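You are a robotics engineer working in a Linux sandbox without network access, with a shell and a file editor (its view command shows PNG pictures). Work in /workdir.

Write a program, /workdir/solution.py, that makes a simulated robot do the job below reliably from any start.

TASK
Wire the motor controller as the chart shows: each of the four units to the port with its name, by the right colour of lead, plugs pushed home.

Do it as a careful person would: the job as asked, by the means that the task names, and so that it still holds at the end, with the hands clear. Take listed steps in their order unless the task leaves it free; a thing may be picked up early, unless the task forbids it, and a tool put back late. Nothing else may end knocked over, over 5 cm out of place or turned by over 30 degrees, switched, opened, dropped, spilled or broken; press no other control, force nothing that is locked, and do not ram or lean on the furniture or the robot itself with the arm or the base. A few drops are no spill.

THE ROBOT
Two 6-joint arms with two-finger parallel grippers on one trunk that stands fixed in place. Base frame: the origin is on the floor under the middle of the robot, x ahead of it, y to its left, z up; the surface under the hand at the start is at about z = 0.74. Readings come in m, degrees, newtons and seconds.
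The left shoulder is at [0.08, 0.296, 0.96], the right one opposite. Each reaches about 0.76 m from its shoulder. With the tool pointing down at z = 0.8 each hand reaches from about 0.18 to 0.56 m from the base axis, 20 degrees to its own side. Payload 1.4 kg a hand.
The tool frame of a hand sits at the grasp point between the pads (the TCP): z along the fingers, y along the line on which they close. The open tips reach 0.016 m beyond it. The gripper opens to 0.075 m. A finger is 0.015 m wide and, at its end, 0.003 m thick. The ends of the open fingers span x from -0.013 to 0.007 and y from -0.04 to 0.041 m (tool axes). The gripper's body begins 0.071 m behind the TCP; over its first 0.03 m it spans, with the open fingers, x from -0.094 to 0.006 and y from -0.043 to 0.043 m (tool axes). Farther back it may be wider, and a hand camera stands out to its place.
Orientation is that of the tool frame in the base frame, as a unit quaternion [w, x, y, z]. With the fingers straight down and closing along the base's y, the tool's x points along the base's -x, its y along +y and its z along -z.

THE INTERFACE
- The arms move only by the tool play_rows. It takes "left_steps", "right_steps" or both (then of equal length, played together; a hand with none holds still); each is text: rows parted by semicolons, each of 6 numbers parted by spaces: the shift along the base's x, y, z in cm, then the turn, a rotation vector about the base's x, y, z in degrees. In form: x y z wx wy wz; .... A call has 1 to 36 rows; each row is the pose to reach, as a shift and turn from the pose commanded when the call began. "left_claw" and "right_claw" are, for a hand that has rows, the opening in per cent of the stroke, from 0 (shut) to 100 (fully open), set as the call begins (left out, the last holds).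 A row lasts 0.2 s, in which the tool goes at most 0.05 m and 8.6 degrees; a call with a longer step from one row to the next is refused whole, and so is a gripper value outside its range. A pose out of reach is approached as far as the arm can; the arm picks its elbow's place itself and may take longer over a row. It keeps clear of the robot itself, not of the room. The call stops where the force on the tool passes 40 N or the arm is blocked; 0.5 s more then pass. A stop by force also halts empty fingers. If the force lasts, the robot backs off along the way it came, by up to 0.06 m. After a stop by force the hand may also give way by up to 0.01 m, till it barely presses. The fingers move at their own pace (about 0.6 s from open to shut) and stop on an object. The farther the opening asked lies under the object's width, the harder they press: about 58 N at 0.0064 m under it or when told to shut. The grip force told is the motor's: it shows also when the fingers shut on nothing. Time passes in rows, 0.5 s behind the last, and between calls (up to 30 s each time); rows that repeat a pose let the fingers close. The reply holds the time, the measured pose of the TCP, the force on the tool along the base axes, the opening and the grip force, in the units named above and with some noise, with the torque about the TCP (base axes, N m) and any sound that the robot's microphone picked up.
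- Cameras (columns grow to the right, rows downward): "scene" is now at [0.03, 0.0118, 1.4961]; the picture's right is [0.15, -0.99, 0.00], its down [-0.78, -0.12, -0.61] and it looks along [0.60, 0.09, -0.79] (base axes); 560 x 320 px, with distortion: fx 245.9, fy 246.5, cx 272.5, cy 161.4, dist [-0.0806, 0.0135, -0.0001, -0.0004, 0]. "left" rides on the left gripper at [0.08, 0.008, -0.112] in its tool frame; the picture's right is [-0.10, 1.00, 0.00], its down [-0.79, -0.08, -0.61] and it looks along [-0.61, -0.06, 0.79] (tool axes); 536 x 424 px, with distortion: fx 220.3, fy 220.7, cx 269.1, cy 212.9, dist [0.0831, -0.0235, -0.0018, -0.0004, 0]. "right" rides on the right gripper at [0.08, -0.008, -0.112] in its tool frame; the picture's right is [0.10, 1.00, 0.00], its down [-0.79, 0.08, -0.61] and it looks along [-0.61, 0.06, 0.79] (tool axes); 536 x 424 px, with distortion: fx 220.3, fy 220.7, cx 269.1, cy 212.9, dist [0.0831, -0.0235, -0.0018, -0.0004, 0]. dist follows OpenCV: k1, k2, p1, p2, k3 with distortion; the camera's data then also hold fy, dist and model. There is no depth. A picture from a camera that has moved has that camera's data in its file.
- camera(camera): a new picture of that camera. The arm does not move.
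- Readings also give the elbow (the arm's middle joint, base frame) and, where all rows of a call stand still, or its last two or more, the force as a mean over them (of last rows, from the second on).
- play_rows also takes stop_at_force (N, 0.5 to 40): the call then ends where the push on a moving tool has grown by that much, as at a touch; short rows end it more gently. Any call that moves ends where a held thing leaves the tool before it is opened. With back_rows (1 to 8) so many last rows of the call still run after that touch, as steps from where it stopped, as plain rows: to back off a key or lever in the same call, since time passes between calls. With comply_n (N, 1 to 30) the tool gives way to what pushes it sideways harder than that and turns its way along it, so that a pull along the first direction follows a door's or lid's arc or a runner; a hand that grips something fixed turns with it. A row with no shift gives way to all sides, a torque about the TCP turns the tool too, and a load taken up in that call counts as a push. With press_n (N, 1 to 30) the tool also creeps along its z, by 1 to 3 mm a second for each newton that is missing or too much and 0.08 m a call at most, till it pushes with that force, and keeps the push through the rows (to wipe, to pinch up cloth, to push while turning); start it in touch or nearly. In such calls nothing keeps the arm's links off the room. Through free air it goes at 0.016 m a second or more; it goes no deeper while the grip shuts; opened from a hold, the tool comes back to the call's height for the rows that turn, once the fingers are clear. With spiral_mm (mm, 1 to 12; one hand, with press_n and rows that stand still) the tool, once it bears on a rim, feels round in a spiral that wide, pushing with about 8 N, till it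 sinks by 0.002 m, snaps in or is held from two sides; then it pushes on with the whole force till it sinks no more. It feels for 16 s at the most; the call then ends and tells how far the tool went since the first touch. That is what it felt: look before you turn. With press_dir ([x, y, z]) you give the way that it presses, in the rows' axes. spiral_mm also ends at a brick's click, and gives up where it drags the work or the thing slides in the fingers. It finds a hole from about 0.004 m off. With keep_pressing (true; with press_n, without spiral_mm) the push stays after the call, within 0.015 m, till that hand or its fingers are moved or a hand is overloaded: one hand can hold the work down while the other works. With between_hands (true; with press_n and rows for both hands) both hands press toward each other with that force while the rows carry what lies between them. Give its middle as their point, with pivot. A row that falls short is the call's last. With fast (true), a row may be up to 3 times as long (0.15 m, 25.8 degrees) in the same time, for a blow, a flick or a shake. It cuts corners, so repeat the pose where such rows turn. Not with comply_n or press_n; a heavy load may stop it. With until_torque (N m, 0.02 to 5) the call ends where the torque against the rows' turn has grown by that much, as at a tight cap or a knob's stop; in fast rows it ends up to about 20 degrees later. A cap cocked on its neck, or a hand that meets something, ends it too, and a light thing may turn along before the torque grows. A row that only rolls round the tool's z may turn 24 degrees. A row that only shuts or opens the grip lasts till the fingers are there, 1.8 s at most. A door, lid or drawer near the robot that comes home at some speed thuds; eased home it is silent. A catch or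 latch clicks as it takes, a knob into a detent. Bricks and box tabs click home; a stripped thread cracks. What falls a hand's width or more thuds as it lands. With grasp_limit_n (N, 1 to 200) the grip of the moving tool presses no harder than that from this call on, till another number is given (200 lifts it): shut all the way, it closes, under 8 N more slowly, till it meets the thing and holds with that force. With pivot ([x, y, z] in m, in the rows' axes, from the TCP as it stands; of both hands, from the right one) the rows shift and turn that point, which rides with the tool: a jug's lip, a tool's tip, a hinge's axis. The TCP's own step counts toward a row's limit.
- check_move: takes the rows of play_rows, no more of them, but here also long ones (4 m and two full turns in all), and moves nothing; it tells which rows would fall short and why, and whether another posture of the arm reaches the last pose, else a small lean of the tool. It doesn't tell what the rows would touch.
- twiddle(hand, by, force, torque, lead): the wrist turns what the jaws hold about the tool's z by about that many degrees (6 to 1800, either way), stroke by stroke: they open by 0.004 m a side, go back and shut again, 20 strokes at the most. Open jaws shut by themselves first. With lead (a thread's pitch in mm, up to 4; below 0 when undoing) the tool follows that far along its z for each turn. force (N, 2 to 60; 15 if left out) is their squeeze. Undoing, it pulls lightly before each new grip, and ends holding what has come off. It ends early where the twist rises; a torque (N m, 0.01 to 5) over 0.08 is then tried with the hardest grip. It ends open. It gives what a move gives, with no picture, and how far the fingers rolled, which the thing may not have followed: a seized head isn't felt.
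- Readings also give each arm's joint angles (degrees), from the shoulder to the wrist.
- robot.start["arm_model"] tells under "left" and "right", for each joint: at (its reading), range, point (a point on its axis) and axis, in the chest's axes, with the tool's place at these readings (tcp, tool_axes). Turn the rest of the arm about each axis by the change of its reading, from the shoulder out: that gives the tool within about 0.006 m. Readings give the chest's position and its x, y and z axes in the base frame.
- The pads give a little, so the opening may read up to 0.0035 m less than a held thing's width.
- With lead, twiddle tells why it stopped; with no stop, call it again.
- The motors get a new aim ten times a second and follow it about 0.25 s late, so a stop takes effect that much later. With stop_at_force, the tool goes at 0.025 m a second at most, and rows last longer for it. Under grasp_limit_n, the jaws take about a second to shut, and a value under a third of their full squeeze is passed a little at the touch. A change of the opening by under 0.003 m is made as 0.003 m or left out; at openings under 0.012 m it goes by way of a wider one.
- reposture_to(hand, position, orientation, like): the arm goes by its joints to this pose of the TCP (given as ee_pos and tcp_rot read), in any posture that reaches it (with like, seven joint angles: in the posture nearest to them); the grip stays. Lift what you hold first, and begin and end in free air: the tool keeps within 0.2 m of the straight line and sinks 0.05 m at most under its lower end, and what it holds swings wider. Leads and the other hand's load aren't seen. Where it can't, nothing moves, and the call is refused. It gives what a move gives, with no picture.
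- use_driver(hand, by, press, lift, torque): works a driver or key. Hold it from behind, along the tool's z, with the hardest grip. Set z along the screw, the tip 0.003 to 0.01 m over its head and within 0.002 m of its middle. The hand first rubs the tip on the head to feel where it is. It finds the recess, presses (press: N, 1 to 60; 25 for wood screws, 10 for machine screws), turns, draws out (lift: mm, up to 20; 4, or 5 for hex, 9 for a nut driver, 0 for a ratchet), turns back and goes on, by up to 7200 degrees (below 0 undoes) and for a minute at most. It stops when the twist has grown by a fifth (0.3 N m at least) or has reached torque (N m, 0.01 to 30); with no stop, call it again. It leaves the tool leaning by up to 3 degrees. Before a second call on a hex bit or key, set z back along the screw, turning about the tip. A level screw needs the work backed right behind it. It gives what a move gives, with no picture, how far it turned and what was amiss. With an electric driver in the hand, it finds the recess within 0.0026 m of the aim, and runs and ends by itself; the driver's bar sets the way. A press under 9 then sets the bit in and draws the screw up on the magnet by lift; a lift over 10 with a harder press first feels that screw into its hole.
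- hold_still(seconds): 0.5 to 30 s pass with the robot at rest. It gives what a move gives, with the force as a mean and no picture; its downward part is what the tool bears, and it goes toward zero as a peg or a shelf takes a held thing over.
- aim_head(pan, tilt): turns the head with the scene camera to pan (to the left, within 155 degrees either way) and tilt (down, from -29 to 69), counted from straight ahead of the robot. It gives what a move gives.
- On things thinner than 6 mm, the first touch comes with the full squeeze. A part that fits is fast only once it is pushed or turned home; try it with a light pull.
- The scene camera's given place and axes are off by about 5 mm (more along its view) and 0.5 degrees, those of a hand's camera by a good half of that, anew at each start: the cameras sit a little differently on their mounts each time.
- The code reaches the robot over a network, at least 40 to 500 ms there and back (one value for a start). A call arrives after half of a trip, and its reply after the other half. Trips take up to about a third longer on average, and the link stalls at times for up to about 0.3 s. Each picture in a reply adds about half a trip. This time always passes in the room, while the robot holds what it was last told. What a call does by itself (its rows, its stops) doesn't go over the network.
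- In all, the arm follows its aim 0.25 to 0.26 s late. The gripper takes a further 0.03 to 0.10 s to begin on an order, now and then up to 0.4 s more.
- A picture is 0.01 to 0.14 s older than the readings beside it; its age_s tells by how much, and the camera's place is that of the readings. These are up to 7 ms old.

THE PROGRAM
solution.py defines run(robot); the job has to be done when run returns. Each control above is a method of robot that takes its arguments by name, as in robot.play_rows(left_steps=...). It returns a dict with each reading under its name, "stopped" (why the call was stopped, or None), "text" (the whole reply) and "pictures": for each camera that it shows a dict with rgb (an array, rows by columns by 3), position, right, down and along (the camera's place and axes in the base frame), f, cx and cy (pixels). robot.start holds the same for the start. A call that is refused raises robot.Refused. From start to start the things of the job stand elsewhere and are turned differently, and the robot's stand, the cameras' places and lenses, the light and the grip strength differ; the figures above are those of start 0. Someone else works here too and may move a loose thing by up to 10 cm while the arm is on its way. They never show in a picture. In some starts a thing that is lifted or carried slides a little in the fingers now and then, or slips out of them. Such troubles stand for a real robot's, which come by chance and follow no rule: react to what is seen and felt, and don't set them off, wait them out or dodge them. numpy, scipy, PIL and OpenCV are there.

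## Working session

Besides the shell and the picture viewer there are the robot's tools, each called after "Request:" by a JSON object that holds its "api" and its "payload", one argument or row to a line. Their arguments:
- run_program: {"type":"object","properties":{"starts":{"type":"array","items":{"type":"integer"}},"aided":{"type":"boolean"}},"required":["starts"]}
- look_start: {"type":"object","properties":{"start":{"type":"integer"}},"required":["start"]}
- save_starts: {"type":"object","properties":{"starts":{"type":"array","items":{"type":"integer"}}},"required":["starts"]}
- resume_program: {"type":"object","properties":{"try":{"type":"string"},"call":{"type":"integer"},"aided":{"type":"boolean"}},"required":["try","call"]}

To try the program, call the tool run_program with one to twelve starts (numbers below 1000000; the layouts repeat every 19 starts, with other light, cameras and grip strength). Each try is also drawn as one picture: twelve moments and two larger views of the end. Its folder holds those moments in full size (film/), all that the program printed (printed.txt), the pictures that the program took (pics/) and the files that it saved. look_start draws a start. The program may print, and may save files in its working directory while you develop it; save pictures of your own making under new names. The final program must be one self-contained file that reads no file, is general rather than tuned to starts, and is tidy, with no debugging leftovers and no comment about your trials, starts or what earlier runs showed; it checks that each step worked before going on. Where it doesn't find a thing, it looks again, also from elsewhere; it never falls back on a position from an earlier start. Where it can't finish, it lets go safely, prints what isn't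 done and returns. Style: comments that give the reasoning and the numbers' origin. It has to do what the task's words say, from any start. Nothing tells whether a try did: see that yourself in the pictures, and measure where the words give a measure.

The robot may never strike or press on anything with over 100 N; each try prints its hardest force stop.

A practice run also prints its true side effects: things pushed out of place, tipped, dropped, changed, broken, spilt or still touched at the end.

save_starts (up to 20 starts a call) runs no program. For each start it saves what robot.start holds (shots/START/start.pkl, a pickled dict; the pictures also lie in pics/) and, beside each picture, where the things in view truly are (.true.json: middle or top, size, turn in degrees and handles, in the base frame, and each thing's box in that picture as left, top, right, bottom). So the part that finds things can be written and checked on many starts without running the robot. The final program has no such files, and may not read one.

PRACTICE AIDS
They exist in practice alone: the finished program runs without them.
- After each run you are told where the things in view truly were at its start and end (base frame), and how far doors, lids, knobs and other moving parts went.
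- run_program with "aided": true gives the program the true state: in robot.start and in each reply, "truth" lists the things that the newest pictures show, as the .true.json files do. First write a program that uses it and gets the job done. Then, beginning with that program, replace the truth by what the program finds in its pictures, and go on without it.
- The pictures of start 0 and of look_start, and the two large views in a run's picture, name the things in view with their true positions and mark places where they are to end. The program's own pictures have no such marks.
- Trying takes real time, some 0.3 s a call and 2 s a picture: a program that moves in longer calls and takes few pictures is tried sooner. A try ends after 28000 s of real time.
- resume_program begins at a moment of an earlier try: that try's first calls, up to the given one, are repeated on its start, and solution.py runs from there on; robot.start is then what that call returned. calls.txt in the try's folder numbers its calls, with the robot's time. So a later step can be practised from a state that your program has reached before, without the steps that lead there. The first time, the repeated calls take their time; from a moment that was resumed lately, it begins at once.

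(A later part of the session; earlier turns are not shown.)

```bash
cd /workdir && wc -l src/*.py && cat src/a_geom.py && cat src/d_plan.py
```

```text
  169 src/a_geom.py
  275 src/b_vision.py
  198 src/c_arm.py
  150 src/d_plan.py
  431 src/e_job.py
 1223 total
"""Wire four units to their ports on the motor controller, as the chart shows.

The head camera finds the row of boxes and reads the chart. As the hands lie some degrees from
where they are read, each arm then calibrates itself on the sockets' rings. Lead by lead, each plug
is taken from the table, stood upright, aimed with both hand cameras, felt into its socket and
pushed till it snaps.

Lengths are in m and angles in degrees; a pose is a 4 x 4 matrix. Unless said otherwise, places are
in the bench frame: on the table under the middle of the four ports, x away from the robot, z up.
"""
from collections import Counter, namedtuple
from contextlib import suppress
from functools import lru_cache
from itertools import chain, permutations, product

import cv2
import numpy as np
from numpy.linalg import inv, norm
from scipy.optimize import least_squares
from scipy.spatial import cKDTree
from scipy.spatial.transform import Rotation

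# ------------------------------------------------------------------------------------- the parts
# The boxes are screwed down as one rigid row. Its dimensions, and the plug's, were triangulated
# from hand camera pictures; where the row stands is found anew each time.
UNITS = ("LAMP", "KEYS", "WHEEL", "PEDAL")      # names from left to right, on bench and chart alike
PORTS = ("PEDAL", "LAMP", "WHEEL", "KEYS")
SOCKET_NAMES = [name + " unit" for name in UNITS] + [name + " port" for name in PORTS]
SOCKETS = np.array([(-.0058, .2990, .035), (-.0058, .1962, .030),
                    (-.0058, -.1890, .040), (-.0058, -.2884, .050),
                    (0, .0776, .060), (0, .0259, .060), (0, -.0259, .060), (0, -.0776, .060)])
BOXES = np.array([[(-.045, .269, 0), (.065, .329, .035)],       # two opposite corners: LAMP
                  [(-.045, .157, 0), (.065, .235, .030)],       # KEYS
                  [(-.045, -.218, 0), (.065, -.160, .040)],     # WHEEL
                  [(-.045, -.320, 0), (.065, -.256, .050)],     # PEDAL
                  [(-.045, -.120, 0), (.065, .120, .060)]])     # controller
BOX_REDS = (1.1, .65, .25, .25, .3)             # their red channel, as a share of the table's
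BLUE_BOX = UNITS.index("WHEEL")                 # nothing blue shows on it
FITTINGS = np.array([[(.015, .163, .030), (.060, .229, .036)],      # keys and display
                     [(.022, -.211, .040), (.066, -.167, .058)],    # wheel
                     [(.030, .285, .035), (.090, .385, .110)],      # lamp on its neck
                     [(.035, -.120, .060), (.065, .120, .068)]])    # cooling fins
TABS = np.array([[(-.067, y - .011, 0), (-.045, y + .011, .005)] for y in BOXES[:, :, 1].mean(1)])
SEATED = SOCKETS[:, None] + [(-.008, -.008, 0), (.008, .008, .05)]  # what a plugged-in plug fills
BACKDROP = np.array([(.15, -.6, 0), (.5, .6, .3)])                  # the chart stands in here
TABLE_Z = .74                                   # in the base frame, as the task gives it
# A plug's body is a rounded square bar; its frame lies mid-body, with z toward the pin.
PLUG_RADIUS, PLUG_HALF, PIN_TIP, CONE_END = .007, .0133, .0213, -.027
CABLE_LENGTH = .49
HUES = {"red": 0, "yellow": 24, "green": 67, "blue": 110}       # OpenCV's scale, 0 to 180

X, Y, Z = np.eye(3)


class Trouble(Exception):
    """A step did not work out."""


# -------------------------------------------------------------------------------------- geometry
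def frame(place=(0, 0, 0), turn=(0, 0, 0)):
    """The pose, or stack of poses, with this origin and rotation vector."""
    turn = np.radians(turn)
    pose = np.zeros(turn.shape[:-1] + (4, 4))
    pose[..., :3, :3] = Rotation.from_rotvec(turn).as_matrix()
    pose[..., :3, 3] = place
    pose[..., 3, 3] = 1
    return pose


def apply(pose, points):
    return np.asarray(points) @ pose[:3, :3].T + pose[:3, 3]


def unit(vector):
    return vector / norm(vector, axis=-1, keepdims=True)


def heading(vector):
    return np.degrees(np.arctan2(vector[1], vector[0]))


def angle(a, b):
    return np.degrees(np.arccos(np.clip(unit(a) @ unit(b), -1, 1)))


def gap(start, end):
    """The shift and the turn that lead from one pose to another, as six numbers."""
    turn = Rotation.from_matrix(end[:3, :3] @ start[:3, :3].T).as_rotvec()
    return np.r_[end[:3, 3] - start[:3, 3], np.degrees(turn)]


def moved(pose, step):
    """The pose after a shift (three numbers), or after a shift and a turn (six)."""
    step = np.r_[step, 0, 0, 0]
    result = frame(turn=step[3:6]) @ pose
    result[:3, 3] = pose[:3, 3] + step[:3]
    return result


def tool_pose(place, yaw, lean, roll=0):
    """Fingers down, then leaning toward the heading yaw and, by roll, to the left of it."""
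    return frame(place, yaw * Z) @ frame(turn=roll * X) @ frame(turn=(180 - lean) * Y)


def lying_plug(place, yaw):
    """A level plug whose pin points toward the heading yaw."""
    return frame(place, yaw * Z) @ frame(turn=90 * Y)


def grid(*axes):
    return np.stack(np.meshgrid(*axes, indexing="ij"), -1)


def corners(box, grow=0):
    return grid(*np.transpose([box[0] - grow, box[1] + grow])).reshape(-1, 3)


# ------------------------------------------------------------------------------------ kinematics
# Link lengths and joint ranges as in robot.start["arm_model"], without its fixed third joint.
UPPER_ARM, FOREARM, WRIST, CRANK = .264, .2522, .074, 13.76
FLANGE_TO_TCP = np.array([.044, 0, .1666])
JOINT_LOW = np.array([-148, -88, 35, -88, 2, -118])     # 8 mm short of full stretch
JOINT_HIGH = np.array([173, 118, 175, 88, 178, 118])


def shoulder(side):
    return np.array([.06, .3 * side, .96])


def forward(side, joints):
    """TCP poses (base frame) for rows of joint angles, and the lever of the hand's weight about
    each joint."""
    links = (shoulder(side), .02 * X, UPPER_ARM * Z, FOREARM * Z, WRIST * Z, 0 * Z)
    axes = (-side * Z, Y, Y, Y, -side * X, -side * Z)
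    pose, hinges = np.eye(4), []
    for link, axis, turn in zip(links, axes, (joints - (0, 0, CRANK, -CRANK, 90, 0)).T):
        pose = pose @ frame(link, np.outer(turn, axis))
        hinges.append((pose[:, :3, 3], pose[:, :3, :3] @ axis))
    weight_at = pose[:, :3, 3] + .05 * pose[:, :3, 2]
    levers = [np.cross(weight_at - point, axis)[:, 2] for point, axis in hinges]
    return pose @ frame(FLANGE_TO_TCP), np.transpose(levers)


def inverse(side, pose):
    """Joint angles for a TCP pose (base frame); out of reach, the elbow comes out stretched."""
    flange = apply(pose, -FLANGE_TO_TCP) - shoulder(side)
    swing = np.arctan2(flange[1], flange[0])
    ahead = np.array([np.cos(swing), np.sin(swing), 0])
    tool_x, tool_y, tool_z = pose[:3, :3].T
    pitch = np.arctan2(tool_z @ ahead, tool_z[2]) % (2 * np.pi)
    aside = np.arcsin(np.clip(tool_z[1] * ahead[0] - tool_z[0] * ahead[1], -1, 1))
    out, up = flange @ ahead - .02 - WRIST * np.sin(pitch), flange[2] - WRIST * np.cos(pitch)
    cosine = (out ** 2 + up ** 2 - UPPER_ARM ** 2 - FOREARM ** 2) / (2 * UPPER_ARM * FOREARM)
    bend = np.arccos(np.clip(cosine, -1, 1))
    lift = np.arctan2(out, up) - np.arctan2(FOREARM * np.sin(bend),
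                                            UPPER_ARM + FOREARM * np.cos(bend))
    elbow = bend + np.radians(CRANK)
    unrolled_x = ahead * np.cos(pitch) - Z * np.sin(pitch)
    roll = np.arctan2(unrolled_x @ tool_y, unrolled_x @ tool_x)
    return np.degrees([-side * swing, lift, elbow, pitch - lift - elbow,
                       np.pi / 2 + side * aside, side * roll])


def slopes(function, at, step=1e-3):
    """A function's value and its Jacobian, by differences."""
    value = function(at)
    return value, np.stack([(function(at + d) - value) / step for d in np.eye(len(at)) * step], -1)


# -------------------------------------------------------------------------------------- planning
# A finger is a wedge (tool frame): its face toward the camera runs along z, its back slopes away
# at 49 degrees, and it thickens from 3 mm at the tip to 30 mm at the root.
TIP = np.array([-.003, 0, .016])
SLIM = .026                                     # an opening that leaves 6 mm beside a plug
Grasp = namedtuple("Grasp", "arm pose opening purpose")     # to "plug" in, "move" or "pull" out


@lru_cache
def hand_points(opening):
    """Points on the fingers, the gripper's body, the wrist and the camera (tool frame)."""
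    points = [TIP + share * (root - TIP) + (tip_x * (1 - share), y, 0)
              for share in np.linspace(0, 1, 14) ** 1.4
              for tip_x, root in ((0, (-.079, 0, -.049)), (.003, (-.04, 0, -.06)),
                                  (.006, (.005, 0, -.069)))
              for y in np.outer((-1, 1), opening / 2 + np.array([0, .003 + .027 * share])).ravel()]
    bodies = (grid(np.linspace(-.094, .006, 5), np.linspace(-.046, .046, 5), (-.071, -.101)),
              grid((-.084, -.044, -.004), (-.04, 0, .04), (-.14, -.17, -.2)),
              grid((.04, .07, .105), (-.03, 0, .03), (-.098, -.14)))
    return np.vstack([points] + [body.reshape(-1, 3) for body in bodies])


def in_fingers(hand, points, narrow, wide):
    """Which points the fingers cover, 1 mm to spare, on their way between two openings."""
    x, y, z = np.moveaxis(apply(inv(hand), points), -1, 0)
    back = TIP[2] + .001 - z
    return ((back > 0) & (back < .09) & (x < .005) & (x > TIP[0] - 1.17 * back)
            & (np.abs(y) >= narrow / 2) & (np.abs(y) < wide / 2 + .003 + .33 * back))


class Obstacles:
    """The boxes with all that stands on them, some loose plugs and some points of cable."""

    def __init__(self, seated, plugs=(), cables=(), more=()):
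        boxes = (*BOXES, *FITTINGS, *TABS, BACKDROP, *SEATED[list(seated)], *np.array(more))
        self.frames = inv([frame(box.mean(0)) for box in boxes] + list(plugs))
        self.halves = np.array([(box[1] - box[0]) / 2 for box in boxes]
                               + [(PLUG_RADIUS, PLUG_RADIUS, PIN_TIP)] * len(plugs))
        self.cables = np.vstack([np.zeros((0, 3)), *cables])

    def distance(self, points):
        local = points @ self.frames[:, :3, :3].swapaxes(1, 2) + self.frames[:, None, :3, 3]
        beyond = np.abs(local) - self.halves[:, None]
        return (norm(np.maximum(beyond, 0), axis=2) + np.minimum(beyond.max(2), 0)).min()

    def clearance(self, poses, opening):
        return self.distance(np.vstack([apply(pose, hand_points(opening)) for pose in poses]))


def backed(pose, distance):
    return pose @ frame(-distance * Z)


def lifted(pose, height):
    return moved(pose, max(height - pose[2, 3], 0) * Z)


def grasp_pose(place, floor, yaw, lean, roll, opening):
    """The hand astride a place, with its lower fingertip down at the height floor."""
    pose = tool_pose(place, yaw, lean, roll) @ frame(-TIP)
    across = np.cross(pose[:3, 1], frame(turn=yaw * Z)[:3, 0])
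    lowest = apply(pose, hand_points(opening))[:, 2].min()
    return moved(pose, across * (floor - lowest) / across[2])


def usable(grasp, obstacles, room):
    """Whether the hand can come and go along its fingers, with so much room."""
    way = [backed(grasp.pose, distance) for distance in (0, .012, .025, .04, .06)]
    return grasp.arm.reaches(way[0], way[-1]) and obstacles.clearance(way, grasp.opening) > room


def snagged(grasp, obstacles):
    """How many points of other leads' cables lie where the fingers close."""
    return in_fingers(grasp.pose, obstacles.cables, 0, grasp.opening).sum()


def ready_grasps(arms, plug):
    """Grasps from which a plug on the table can be stood up, the best first.

    The fingers come from the cable's side and make about 58 degrees with the plug. At 49 their
    backs would lie on the table; past 62 the camera would touch it at the low sockets. The pads
    square the plug as they close, so they may start a little askew or rolled.
    """
    options = sorted(product((0, -10, 10), (0, -8, 8, -15, 15), (0, 3)),
                     key=lambda option: np.abs(option) @ (1, 1, 2))
    for arm, (askew, roll, steeper) in product(arms, options):
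        opening = SLIM + .003 * bool(askew)
        pose = grasp_pose(plug[:3, 3], 0, heading(-plug[:3, 2]) + askew, 58 + steeper - 90, roll,
                          opening)
        yield Grasp(arm, pose, opening, "plug")


def moving_grasps(arms, plug):
    """Grasps from above, only to lay a plug down elsewhere, the best first."""
    floor = plug[2, 3] - PLUG_RADIUS + .002             # higher up the pads ride off the round edges
    options = sorted(product((0, -12, 12), (0, -15, 15, -30, 30), (0, -.007, .007)),
                     key=lambda option: np.abs(option) @ (2, 1, 3000))
    for (roll, lean, along), arm, flip in product(options, arms, (180, 0)):
        pose = grasp_pose(apply(plug, along * Z), floor - .0015 * bool(roll),
                          heading(plug[:3, 2]) + flip, lean, roll, .022)
        yield Grasp(arm, pose, .022, "move")


def cable_grasps(arms, plug, cable):
    """Pinches on the cable, from next to its plug outward."""
    distances = norm(cable - plug[:3, 3], axis=1)
    pieces = {}
    for distance in np.arange(.04, .2, .012):
        band = cable[np.abs(distances - distance) < .002]
        if len(band):
            piece = cable[norm(cable - band[band[:, 0].argmin()], axis=1) < .014]
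            _, spread, axes = np.linalg.svd(piece - piece.mean(0), full_matrices=False)
            if len(piece) > 15 and spread[0] > 2 * spread[1]:           # one plain strand
                pieces[distance] = piece.mean(0), heading(axes[0])
    options = sorted(product(pieces, (0, -12, 12, -20, 20), (0, -15, 15, -30, 30)),
                     key=lambda option: np.abs(option) @ (1000, 3, 1))
    for (distance, roll, lean), arm, flip in product(options, arms, (0, 180)):
        place, yaw = pieces[distance]
        yield Grasp(arm, grasp_pose(place, -.001, yaw + flip, lean, roll, .015), .015, "pull")


def upright(held, socket, yaw, offset, tilt=(0, 0)):
    """The hand's pose that stands a held plug on its pin, at an offset (mm: ahead, left, up) from
    a socket, and with a tilt about the first two of these axes."""
    hand = tool_pose((0, 0, 0), 0, angle(held[:3, 2], Z))
    hand = frame(turn=np.degrees(np.cross((hand @ held)[:3, 2], -Z))) @ hand
    hand = moved(hand, -apply(hand @ held, PIN_TIP * Z))
    return frame(SOCKETS[socket], yaw * Z) @ frame(np.array(offset) / 1000, (*tilt, 0)) @ hand


def watching_pose(arm, place, worker):
    """Where the free hand's camera sees a place from as far to the worker's side as it can."""
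    busy = cKDTree(apply(worker, hand_points(SLIM)))
    options = sorted(product((85, 75, 65, 55, 45), (.18, .21, .24, .27, .3, .34, .38)),
                     key=lambda option: option[1] / np.sin(np.radians(option[0])) ** 2)
    for aside, distance in options:
        around = frame(turn=(heading(worker[:3, 2]) - arm.side * aside) * Z)
        eye = place + apply(around, (-distance, 0, .15))
        for lean, swivel in product((35, 45), (0, 15, 30)):
            hand = tool_pose(eye, arm.bearing(eye) - arm.side * swivel, lean)
            hand = hand @ frame(-arm.mount[:3, 3])
            x, y, z = apply(inv(hand @ arm.mount), place)
            points = apply(hand, hand_points(0))
            if (abs(x) < .7 * z and -.8 * z < y < -.22 * z      # the fingers hide the lower half
                    and arm.reaches(hand) and busy.query(points)[0].min() > .045
                    and points[:, 0].max() < BACKDROP[0, 0]):
                return hand
    raise Trouble(f"the {arm.name} camera cannot watch the socket")
```

```bash
cd /workdir && cat src/e_job.py
```

```text
# ------------------------------------------------------------------------------------------- job
ROW = np.array([(-.05, -.33, 0), (.07, .39, .12)])      # cables may arch anywhere in here
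# Calibration poses of the left hand (x, y, z, yaw, lean, roll), mirrored for the right: from above,
# as when taking a plug and as when plugging it in, for the errors change with the posture.
TOUR = ((-.02, .20, .19, -5, 25, 0), (-.02, .08, .18, -22, 32, 0), (-.05, .18, .18, 15, 22, -5),
        (-.06, .14, .18, -55, 15, 8), (-.12, .30, .11, -85, -32, 0), (-.14, .22, .10, -70, -32, 8),
        (-.13, .22, .11, -100, -30, 12), (-.14, .12, .11, -95, -25, 22),
        (-.04, .25, .16, -6, 58, 0), (-.03, .03, .16, -30, 58, 0), (-.08, -.05, .21, -55, 42, 0))
# Where the pin is tried, in mm ahead and to the left of its aim; the hole takes it from 1 mm off.
TAPS = ((0, 0), (0, 1.3), (0, -1.3), (-2.5, 0), (2.5, 0), (0, 2.6), (0, -2.6))
PATIENCE = 10                                   # turns that one socket is given


class Job:
    def __init__(self, robot):
        self.link = Link(robot)
        self.arms = [Arm(self.link, "left"), Arm(self.link, "right")]
        self.base = None                        # the base frame in the bench frame
        self.wiring = {}                        # colour: its two sockets
        self.seated = set()                     # sockets whose plug is home
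        self.setbacks = Counter()               # by socket: the turns that did not get it plugged
        self.plugs, self.cables = {}, {}        # by colour: what lay loose at the last look

    # ---- getting about
    def other(self, arm):
        return self.arms[arm is self.arms[0]]

    def travel(self, arm, goal, opening=None):
        """Move by the lowest way that keeps 2 cm from the boxes, or else by the clearest."""
        obstacles, start = Obstacles(self.seated, more=[ROW, [(-9, -9, -9), (9, 9, .02)]]), arm.pose
        ways = []
        for height in (0, .12, .16, .2, .24):
            stops = [lifted(pose, height) for pose in (start, goal) if pose[2, 3] < height] + [goal]
            if arm.reaches(*stops, spare=0):
                poses = [pose for leg in zip([start] + stops, stops) for pose in arm.route(*leg)]
                squeeze = sum(max(.02 - obstacles.clearance([pose], SLIM), 0) for pose in poses)
                ways.append((squeeze + .02 * height, stops))
        for stop in min(ways, key=lambda way: way[0], default=(0, [goal]))[1]:
            arm.go(stop, opening=opening)

    def park(self, arm):
        """Beside the table's near corner, out of the head camera's sight."""
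        goal = arm.base @ tool_pose((.25, .52 * arm.side, 1), 40 * arm.side, 10)
        if self.base is None:
            arm.go(goal, opening=0)
        elif norm(gap(arm.pose, goal)[:3]) > .04:
            self.travel(arm, goal)

    def head_view(self, pan=0, tilt=56):
        self.link.call("aim_head", pan=pan, tilt=tilt)
        return self.link.view("scene")

    # ---- finding things
    def orient(self):
        """Find the boxes and read the chart."""
        for arm in self.arms:
            self.park(arm)
        for pan, tilt in ((0, 56), (15, 50), (-15, 50), (0, 42), (30, 56), (-30, 56)):
            view = self.head_view(pan, tilt)
            bench, score = find_bench(view)
            view.pose = inv(bench) @ view.pose
            wiring = read_chart(view) if score > .65 else None      # wrong places score up to 0.62
            say('bench', bench[:3, 3], heading(bench[:, 0]), score) #DBG
            if wiring:
                self.base, self.wiring = inv(bench), wiring
                for arm in self.arms:
                    arm.base = self.base
                return
        raise Trouble("the boxes and the chart were not found")

    def calibrate(self, arm):
        """Look at the sockets from all round, if need be once more from farther back."""
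        for nearer in (0, .04):
            if len(arm.sightings) >= 8:
                return
            for x, y, z, yaw, lean, roll in TOUR:
                goal = tool_pose((x - nearer, y * arm.side, z), yaw * arm.side, lean, roll * arm.side)
                if arm.reaches(goal):
                    self.travel(arm, goal)
                    arm.look()
            say('cal', arm.name, len(arm.sightings), (ERROR_MEAN + ERROR_SPREAD * arm.errors).round(1).tolist()) #DBG
            self.park(arm)
        if len(arm.sightings) < 8:
            raise Trouble(f"the {arm.name} camera does not find the sockets")

    def survey(self, pan=0):
        """See from above where the loose plugs and the cables lie now."""
        for arm in self.arms:
            self.park(arm)
        view = self.head_view(pan)
        view.pose = self.base @ view.pose
        # A plug that is pulled out pops; it is then the one that shows least on its socket.
        shown = sorted((plug_evidence(view, colour, socket), socket)
                       for colour in HUES for socket in self.seated & set(self.wiring[colour]))
        lost = len(self.seated) - (self.link.heard("snap") - self.link.heard("pop"))
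        self.seated = {socket for _, socket in shown[max(lost, 0):]}
        for colour in HUES:
            loose = len(set(self.wiring[colour]) - self.seated)
            self.plugs[colour] = find_plugs(view, colour, self.seated)[:loose]
            self.cables[colour] = find_cable(view, colour, self.seated)
        say('survey', *['%s(%.0f,%.0f,%.0f)' % (c[0], *mm(p[:2, 3]), heading(p[:, 2])) for c in HUES for p in self.plugs[c]], 'ev', *['%d:%.2f' % (k, e) for e, k in shown[:2]]) #DBG

    def look_closer(self, grasp, colour, plug):
        """The plug as the hand camera sees it; its surroundings are brought up to date too."""
        view, place = grasp.arm.look(), grasp.pose[:3, 3]
        for other in HUES:
            seen = [p for p in find_plugs(view, other, self.seated) if norm(p[:3, 3] - place) < .14]
            old, new = self.cables[other], find_cable(view, other, self.seated)
            if other == colour:
                self.plugs[other], self.cables[other] = seen, new
            else:
                self.plugs[other] = seen + [before for before in self.plugs[other] if
                                            all(norm(gap(before, now)[:3]) > .02 for now in seen)]
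                self.cables[other] = np.r_[old[norm(old - place, axis=1) > .05],
                                           new[norm(new - place, axis=1) <= .05]]
        if grasp.purpose == "pull":
            return plug
        if not self.plugs[colour]:
            raise Trouble(f"the {colour} plug is no longer there")
        nearest = min(self.plugs[colour], key=lambda seen: norm(gap(seen, plug)[:3]))
        plug, share = fit_plug([view], colour, nearest, (.3, 4, 4, 15, .3))
        say('  see', pz(plug), np.round(share, 2)); spy_fit([view], plug) #DBG
        return plug

    def obstacles(self, colour):
        others = [other for other in HUES if other != colour]
        return Obstacles(self.seated, [plug for other in others for plug in self.plugs[other]],
                         [self.cables[other] for other in others])

    # ---- taking a plug
    def arms_for(self, colour, socket):
        """The arms that reach a socket; the left one is best for a lead's left end."""
        leftmost = max(self.wiring[colour], key=lambda k: SOCKETS[k, 1])
        arms = self.arms if socket == leftmost else self.arms[::-1]
        return arms[:1] if socket < len(UNITS) else arms

    def choose_grasp(self, colour, socket, plug):
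        """The first grasp with room enough. After two failed turns the plug is moved before it is
        tried again, and after three it is pulled elsewhere by its cable."""
        obstacles, failures = self.obstacles(colour), self.setbacks[socket] % 4
        arms = sorted(self.arms, key=lambda arm: -arm.side * plug[1, 3])
        kinds = [cable_grasps(arms, plug, self.cables[colour])]
        if failures < 3:
            kinds.insert(0, moving_grasps(arms, plug))
        if failures < 2 and plug[2, 3] < 2 * PLUG_RADIUS:
            kinds.insert(0, ready_grasps(self.arms_for(colour, socket), plug))
        fallback = None
        for grasp in chain(*kinds):
            clear = snagged(grasp, obstacles) < 3
            if (clear or not fallback and grasp.purpose != "plug") and usable(grasp, obstacles, .003):
                if clear:
                    return grasp
                fallback = grasp                # another cable may come along if it must
        if not fallback:
            raise Trouble(f"no room to take the {colour} plug")
        return fallback

    def reach_for(self, colour, socket, plug):
        """Bring a hand near a plug, which may be moved meanwhile. Returns the grasp and the plug."""
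        grasp = self.choose_grasp(colour, socket, plug)
        for _ in range(4):
            aimed = grasp
            self.park(self.other(aimed.arm))
            self.travel(aimed.arm, backed(aimed.pose, .06), aimed.opening)
            plug = self.look_closer(aimed, colour, plug)
            grasp = self.choose_grasp(colour, socket, plug)
            change = gap(aimed.pose, grasp.pose)
            if grasp.arm is aimed.arm and norm(change[:3]) < .02 and norm(change[3:]) < 25:
                grasp.arm.go(backed(grasp.pose, .05), opening=grasp.opening)
                say('  grasp', grasp.arm.name, grasp.purpose, pz(grasp.pose)) #DBG
                return grasp, plug
        raise Trouble(f"the {colour} plug does not stay in one place")

    def pull_out(self, grasp, colour):
        """Draw a lead 7 cm into the open, or along the row if it is in the open already."""
        arm, (x, y, _) = grasp.arm, grasp.pose[:3, 3]
        arm.settle(backed(grasp.pose, .02), .0015)
        arm.go(grasp.pose, .006)
        width = arm.grip(0)
        say('  drag', width) #DBG
        if not .001 < width < .008:
            raise Trouble(f"the fingers closed to {width * 1000:.0f} mm, not on the {colour} cable")
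        arm.back_off(.018)                      # over other plugs
        arm.go(moved(arm.pose, -.07 * X if x > -.17 else -.07 * np.sign(y) * Y), .012)
        arm.grip(grasp.opening)
        arm.back_off(.05)

    def clear_spot(self, arm, colour, socket):
        """The hand's pose that lays a held plug on the nearest spot where it can be taken well."""
        obstacles, plug = self.obstacles(colour), arm.pose @ arm.held
        taker = self.arms_for(colour, socket)[0]
        anchors = SOCKETS[list(self.seated & set(self.wiring[colour]))]
        cables = cKDTree(np.r_[obstacles.cables, [(9, 9, 9)]])

        def cost(spot):
            crowding = max(.03 - cables.query(apply(spot, np.outer((.01, -.01, -.03), Z)))[0].min(), 0)
            return norm(spot[:3, 3] - plug[:3, 3]) + 10 * crowding

        spots = sorted((lying_plug(place, taker.side * yaw) for yaw in (95, 115, 75)
                        for place in product(np.arange(-.25, -.1, .015), np.arange(-.4, .41, .025),
                                             [PLUG_RADIUS + .001])
                        if np.all(norm(anchors - place, axis=1) < CABLE_LENGTH - .06)), key=cost)
        # The cable may turn the plug once it is free, so leeway for that is asked for first.
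        for (room, turns), spot in product(((.015, (-12, 12)), (.006, (0,)), (0, ())), spots):
            goal = spot @ inv(arm.held)
            goal = moved(goal, max(.001 - apply(goal, hand_points(SLIM))[:, 2].min(), 0) * Z)
            retakes = (next(ready_grasps([taker], spot @ frame(turn=turn * X))) for turn in turns)
            if (usable(Grasp(arm, goal, SLIM, "move"), obstacles, .008)
                    and all(usable(grasp, obstacles, room) for grasp in retakes)):
                say('  lay', pz(spot), room) #DBG
                return goal
        raise Trouble(f"no clear spot for the {colour} plug")

    def take(self, grasp, colour, plug):
        """Close the fingers on a plug, after a last look from 2 cm."""
        arm, relative = grasp.arm, inv(plug) @ grasp.pose
        for _ in range(3):                      # its stiff cable may still push it along
            arm.settle(backed(plug @ relative, .02), .0015)
            view = arm.look()
            before, (plug, (share,)) = plug, fit_plug([view], colour, plug, (.1, 4, 4, 10, .1))
            say('  near', mm(gap(before, plug)[:3]), gap(before, plug)[5].round(1), round(share, 2)); spy_fit([view], plug) #DBG
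            if share > .4 and norm(gap(before, plug)[:3]) < .004:
                break
        else:
            raise Trouble(f"the {colour} plug has moved")
        arm.go(plug @ relative, .006)
        say('  down', mm(gap(plug @ relative, arm.pose)[:3])) #DBG
        width = arm.grip(0)
        if not .0095 < width < (.0155 if grasp.purpose == "plug" else .021):    # reads 0 to 3.5 mm short
            raise Trouble(f"the fingers closed to {width * 1000:.0f} mm, not on the {colour} plug")
        # The pads have centred the plug between them and squared it.
        held = inv(arm.pose) @ plug
        arm.held = frame(held[:3, 3] * (1, 0, 1), heading(held[[2, 0], 2]) * Y)
        if held[1, 1] < 0:
            arm.held = arm.held @ frame(turn=180 * Z)
        say('  held', width, pz(arm.held)) #DBG

    def lay_down(self, arm, colour, socket):
        goal = self.clear_spot(arm, colour, socket)
        arm.back_off(.03)
        self.travel(arm, lifted(goal, .06))
        arm.go(lifted(goal, goal[2, 3] + .012), .02)
        arm.go(goal, .005)
        arm.grip(SLIM)
        arm.held = None
        arm.back_off(.06)

    # ---- plugging in
    def aim(self, arm, colour, socket):
        """Bring the plug upright over its socket and measure it there with both cameras.
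        Returns the hand's yaw."""
        helper, obstacles = self.other(arm), Obstacles(self.seated)
        yaw = max(arm.bearing(SOCKETS[socket]) + np.array([0, -8, 8, -16, 16]), key=lambda yaw: min(
            .006, obstacles.clearance([upright(arm.held, socket, yaw, (0, 0, 0))], .022)))
        arm.back_off(.05)
        self.travel(arm, lifted(upright(arm.held, socket, yaw, (-100, 0, 0)), .125))
        over = upright(arm.held, socket, yaw, (0, 0, 35))       # any lower, the ring is seen too flat
        arm.go(over, .02)
        self.travel(helper, watching_pose(helper, SOCKETS[socket] + .03 * Z, over), 0)
        say('  yaw', round(yaw), round(arm.bearing(SOCKETS[socket])), 'post', pz(helper.pose)); checkpoint(self, colour, socket, arm.name, yaw) #DBG
        views = [arm.look(), helper.look()]
        say('  ring', [(v.rings[socket] - v.project(SOCKETS[socket])[0]).round(1).tolist() if socket in v.rings else None for v in views]) #DBG
        # The hand's own camera tells all but the distance; the other adds that if it sees well.
        plug, (share,) = self.locate(arm, colour, views[:1], arm.pose @ arm.held, (.1, 2, 3, 1, .1))
        if share < .3:
            raise Trouble(f"the {colour} plug is not where the fingers took it")
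        better, shares = self.locate(arm, colour, views, plug, (2, 1, 1, .5, .1))
        if min(shares) > .6 and views[1].rings and norm(gap(plug, better)[:3]) < .005:
            plug = better
        arm.held = inv(arm.pose) @ plug
        return yaw

    def shed_cables(self, arm, socket, yaw):
        """Circle just over the ring. A cable that lies there, or that the plug has carried down
        under its shoulder, is left outside and will not be pinched."""
        obstacles, poses = Obstacles(self.seated), []
        for turn in np.radians(np.arange(0, 391, 30)):
            options = [upright(arm.held, socket, yaw, (r * np.cos(turn), r * np.sin(turn), 1.7))
                       for r in (11, 9, 7, 5, 0)]
            poses.append(max(options, key=lambda pose: min(obstacles.clearance([pose], .014), .002)))
        arm.settle(upright(arm.held, socket, yaw, (0, 0, 3)), .0015)
        arm.play(arm.joints_for([arm.pose] + poses))

    def locate(self, arm, colour, views, guess, doubt):
        """Fit a held plug, leaving out what the fingers hide from the other hand's camera."""
        hand = arm.pose

        def hidden(view, places):
            rays = unit(view.pose[:3, 3] - places)[:, None] * np.arange(0, .06, .001)[:, None]
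            own = norm(gap(hand @ arm.mount, view.pose)[:3]) < .03
            return in_fingers(hand, places[:, None] + rays, .014, .014).any(1) & ~own

        plug, shares = fit_plug(views, colour, guess, doubt, hidden)
        g = gap(np.eye(4), inv(guess) @ plug); spy_fit(views, plug) #DBG
        say('    fit', mm(g[:3]), g[3:5].round(1), np.round(shares, 2), truth(colour, inv(self.base) @ plug)) #DBG
        return plug, shares

    def push_home(self, arm, colour, socket, yaw):
        """Tap lightly till the pin is seen to sink, then push till it snaps."""
        def press(*rows):
            """Rows of (mm ahead, mm deep, newtons, two tilts)."""
            first = len(commands) - 1
            commands.extend(arm.pressing(upright(arm.held, socket, yaw, (x + ahead, y, -depth),
                                                 tilt or (0, 0)), force)
                            for ahead, depth, force, *tilt in rows)
            arm.play(commands[first:])

        off = lambda: mm(apply(frame(turn=-yaw * Z), apply(arm.pose @ arm.held, PIN_TIP * Z) - SOCKETS[socket])) #DBG
        snaps = self.link.heard("snap")
        for x, y in TAPS:
            above = upright(arm.held, socket, yaw, (x, y, 2.5))
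            arm.settle(above, .0008)
            o = off(); checkpoint(self, colour, socket, arm.name, yaw, x, y) #DBG
            commands = [arm.pressing(above, 0)]
            press((0, -1, 0), (0, .5, 1), (0, 2, 3), (-2, 3, 4), (1.5, 3, 4), (-1, 4, 6), (0, 5.5, 8),
                  (0, 5.5, 8))
            expected = upright(arm.held, socket, yaw, (x / 2, y / 2, -1.5)) @ arm.held
            plug, (share,) = self.locate(arm, colour, [self.other(arm).look()], expected,
                                         (2, .1, 4, .1, .1))
            sunk, read = (SOCKETS[socket, 2] - apply(pose, PIN_TIP * Z)[2]
                          for pose in (plug, arm.pose @ arm.held))
            say('  tap', x, y, o, off(), 'sunk', mm(sunk)) #DBG
            if share < .4 or abs(sunk - .001) > .005:
                sunk = .001
            if sunk + read > .0057 or self.link.heard("snap") > snaps:
                break
            press((0, 4, 5), (0, 2, 2), (0, 0, 0), (0, -3, 0))
        else:
            raise Trouble(f"the {colour} plug does not find its socket")
        pushes = [[(0, 5 + .3 * f, f) for f in (force - 2, force, force)] for force in (13, 17, 20, 23)]
        pushes += [[(0, 14, 23)] * 2, [(0, 16, 23)] * 2]
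        pushes += [[(0, 14, 23, size * np.sin(t), size * np.cos(t)) for t in np.arange(9) * np.pi / 4]
                   + [(0, 14, 23)] for size in (3, 5)]
        for k, rows in enumerate(pushes):
            press(*rows)
            if self.link.heard("snap") > snaps:
                break
        o = off() #DBG
        press(*np.linspace(rows[-1], (0, 8, 0), 7)[1:])
        say('  PUSH', k, o, off()) #DBG
        if self.link.heard("snap") == snaps:
            raise Trouble(f"the {colour} plug does not snap in")

    def plug_in(self, arm, colour, socket):
        yaw = self.aim(arm, colour, socket)
        snaps = self.link.heard("snap")
        try:
            self.shed_cables(arm, socket, yaw)
            self.push_home(arm, colour, socket, yaw)
        except Trouble:
            if self.link.heard("snap") == snaps:
                arm.go(upright(arm.held, socket, yaw, (0, 0, 20)), .005)
                raise
        self.seated.add(socket)
        held, arm.held = arm.held, None
        arm.grip(.022)
        arm.go(upright(held, socket, yaw, (-30, 0, 0)), .01)
        arm.go(lifted(upright(held, socket, yaw, (-90, 0, 0)), .11), .02)
        self.park(self.other(arm))

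    def take_turn(self, colour, socket):
        """Plug one socket, or at least get its plug to a better place."""
        for pan in (25, -25):
            if not self.plugs[colour]:
                self.survey(pan)
        if not self.plugs[colour]:
            raise Trouble(f"no loose {colour} plug in sight")
        side = self.arms_for(colour, socket)[0].side
        plug = max(self.plugs[colour], key=lambda plug: side * plug[1, 3])
        grasp, plug = self.reach_for(colour, socket, plug)
        if grasp.purpose == "pull":
            return self.pull_out(grasp, colour)
        self.take(grasp, colour, plug)
        if grasp.purpose == "move":
            return self.lay_down(grasp.arm, colour, socket)
        self.plug_in(grasp.arm, colour, socket)

    def let_go(self, arm, colour, socket):
        """After trouble: lay down what is still held, or else open the hand and draw it back."""
        with suppress(Trouble):
            if arm.held is not None and arm.grip(0) > .002:
                self.park(self.other(arm))
                return self.lay_down(arm, colour, socket)
        with suppress(Trouble):
            if arm.held is not None or arm.pose[2, 3] < .1:
                arm.held = None
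                arm.grip(SLIM)
                arm.back_off(.04)

    def next_socket(self):
        """Short leads first, as the long ones stretch across them, and of a lead's two ends the
        one that drags the other least. A socket that keeps failing waits for the others."""
        def order(step):
            colour, socket = step
            side = self.arms_for(colour, socket)[0].side
            far_end = min(self.plugs[colour], key=lambda plug: side * plug[1, 3], default=np.eye(4))
            return (self.setbacks[socket] // 4, np.ptp(SOCKETS[list(self.wiring[colour]), 1]),
                    norm(far_end[:3, 3] - SOCKETS[socket]))

        return min(((colour, socket) for colour in HUES for socket in self.wiring[colour]
                    if socket not in self.seated and self.setbacks[socket] < PATIENCE),
                   key=order, default=(None, None))

    def work(self):
        while self.setbacks[None] < PATIENCE:
            if sum(self.setbacks.values()) >= DBG.get('turns', 99): return #DBG
            colour = socket = None
            try:
                if self.base is None:
                    self.orient()
                for arm in self.arms:
                    self.calibrate(arm)
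                checkpoint(self) #DBG
                self.survey()
                colour, socket = self.next_socket()
                if socket is None:
                    break
                say('==', colour, SOCKET_NAMES[socket]) #DBG
                self.take_turn(colour, socket)
            except Trouble as trouble:
                say('TROUBLE', trouble) #DBG
                for arm in self.arms:
                    self.let_go(arm, colour, socket)
            self.setbacks[socket] += 1
        empty = [name for socket, name in enumerate(SOCKET_NAMES) if socket not in self.seated]
        say('END', empty) #DBG
        print("Not plugged in: " + ", ".join(empty) if empty else "All eight plugs are home.")


def run(robot):
    Job(robot).work()
```

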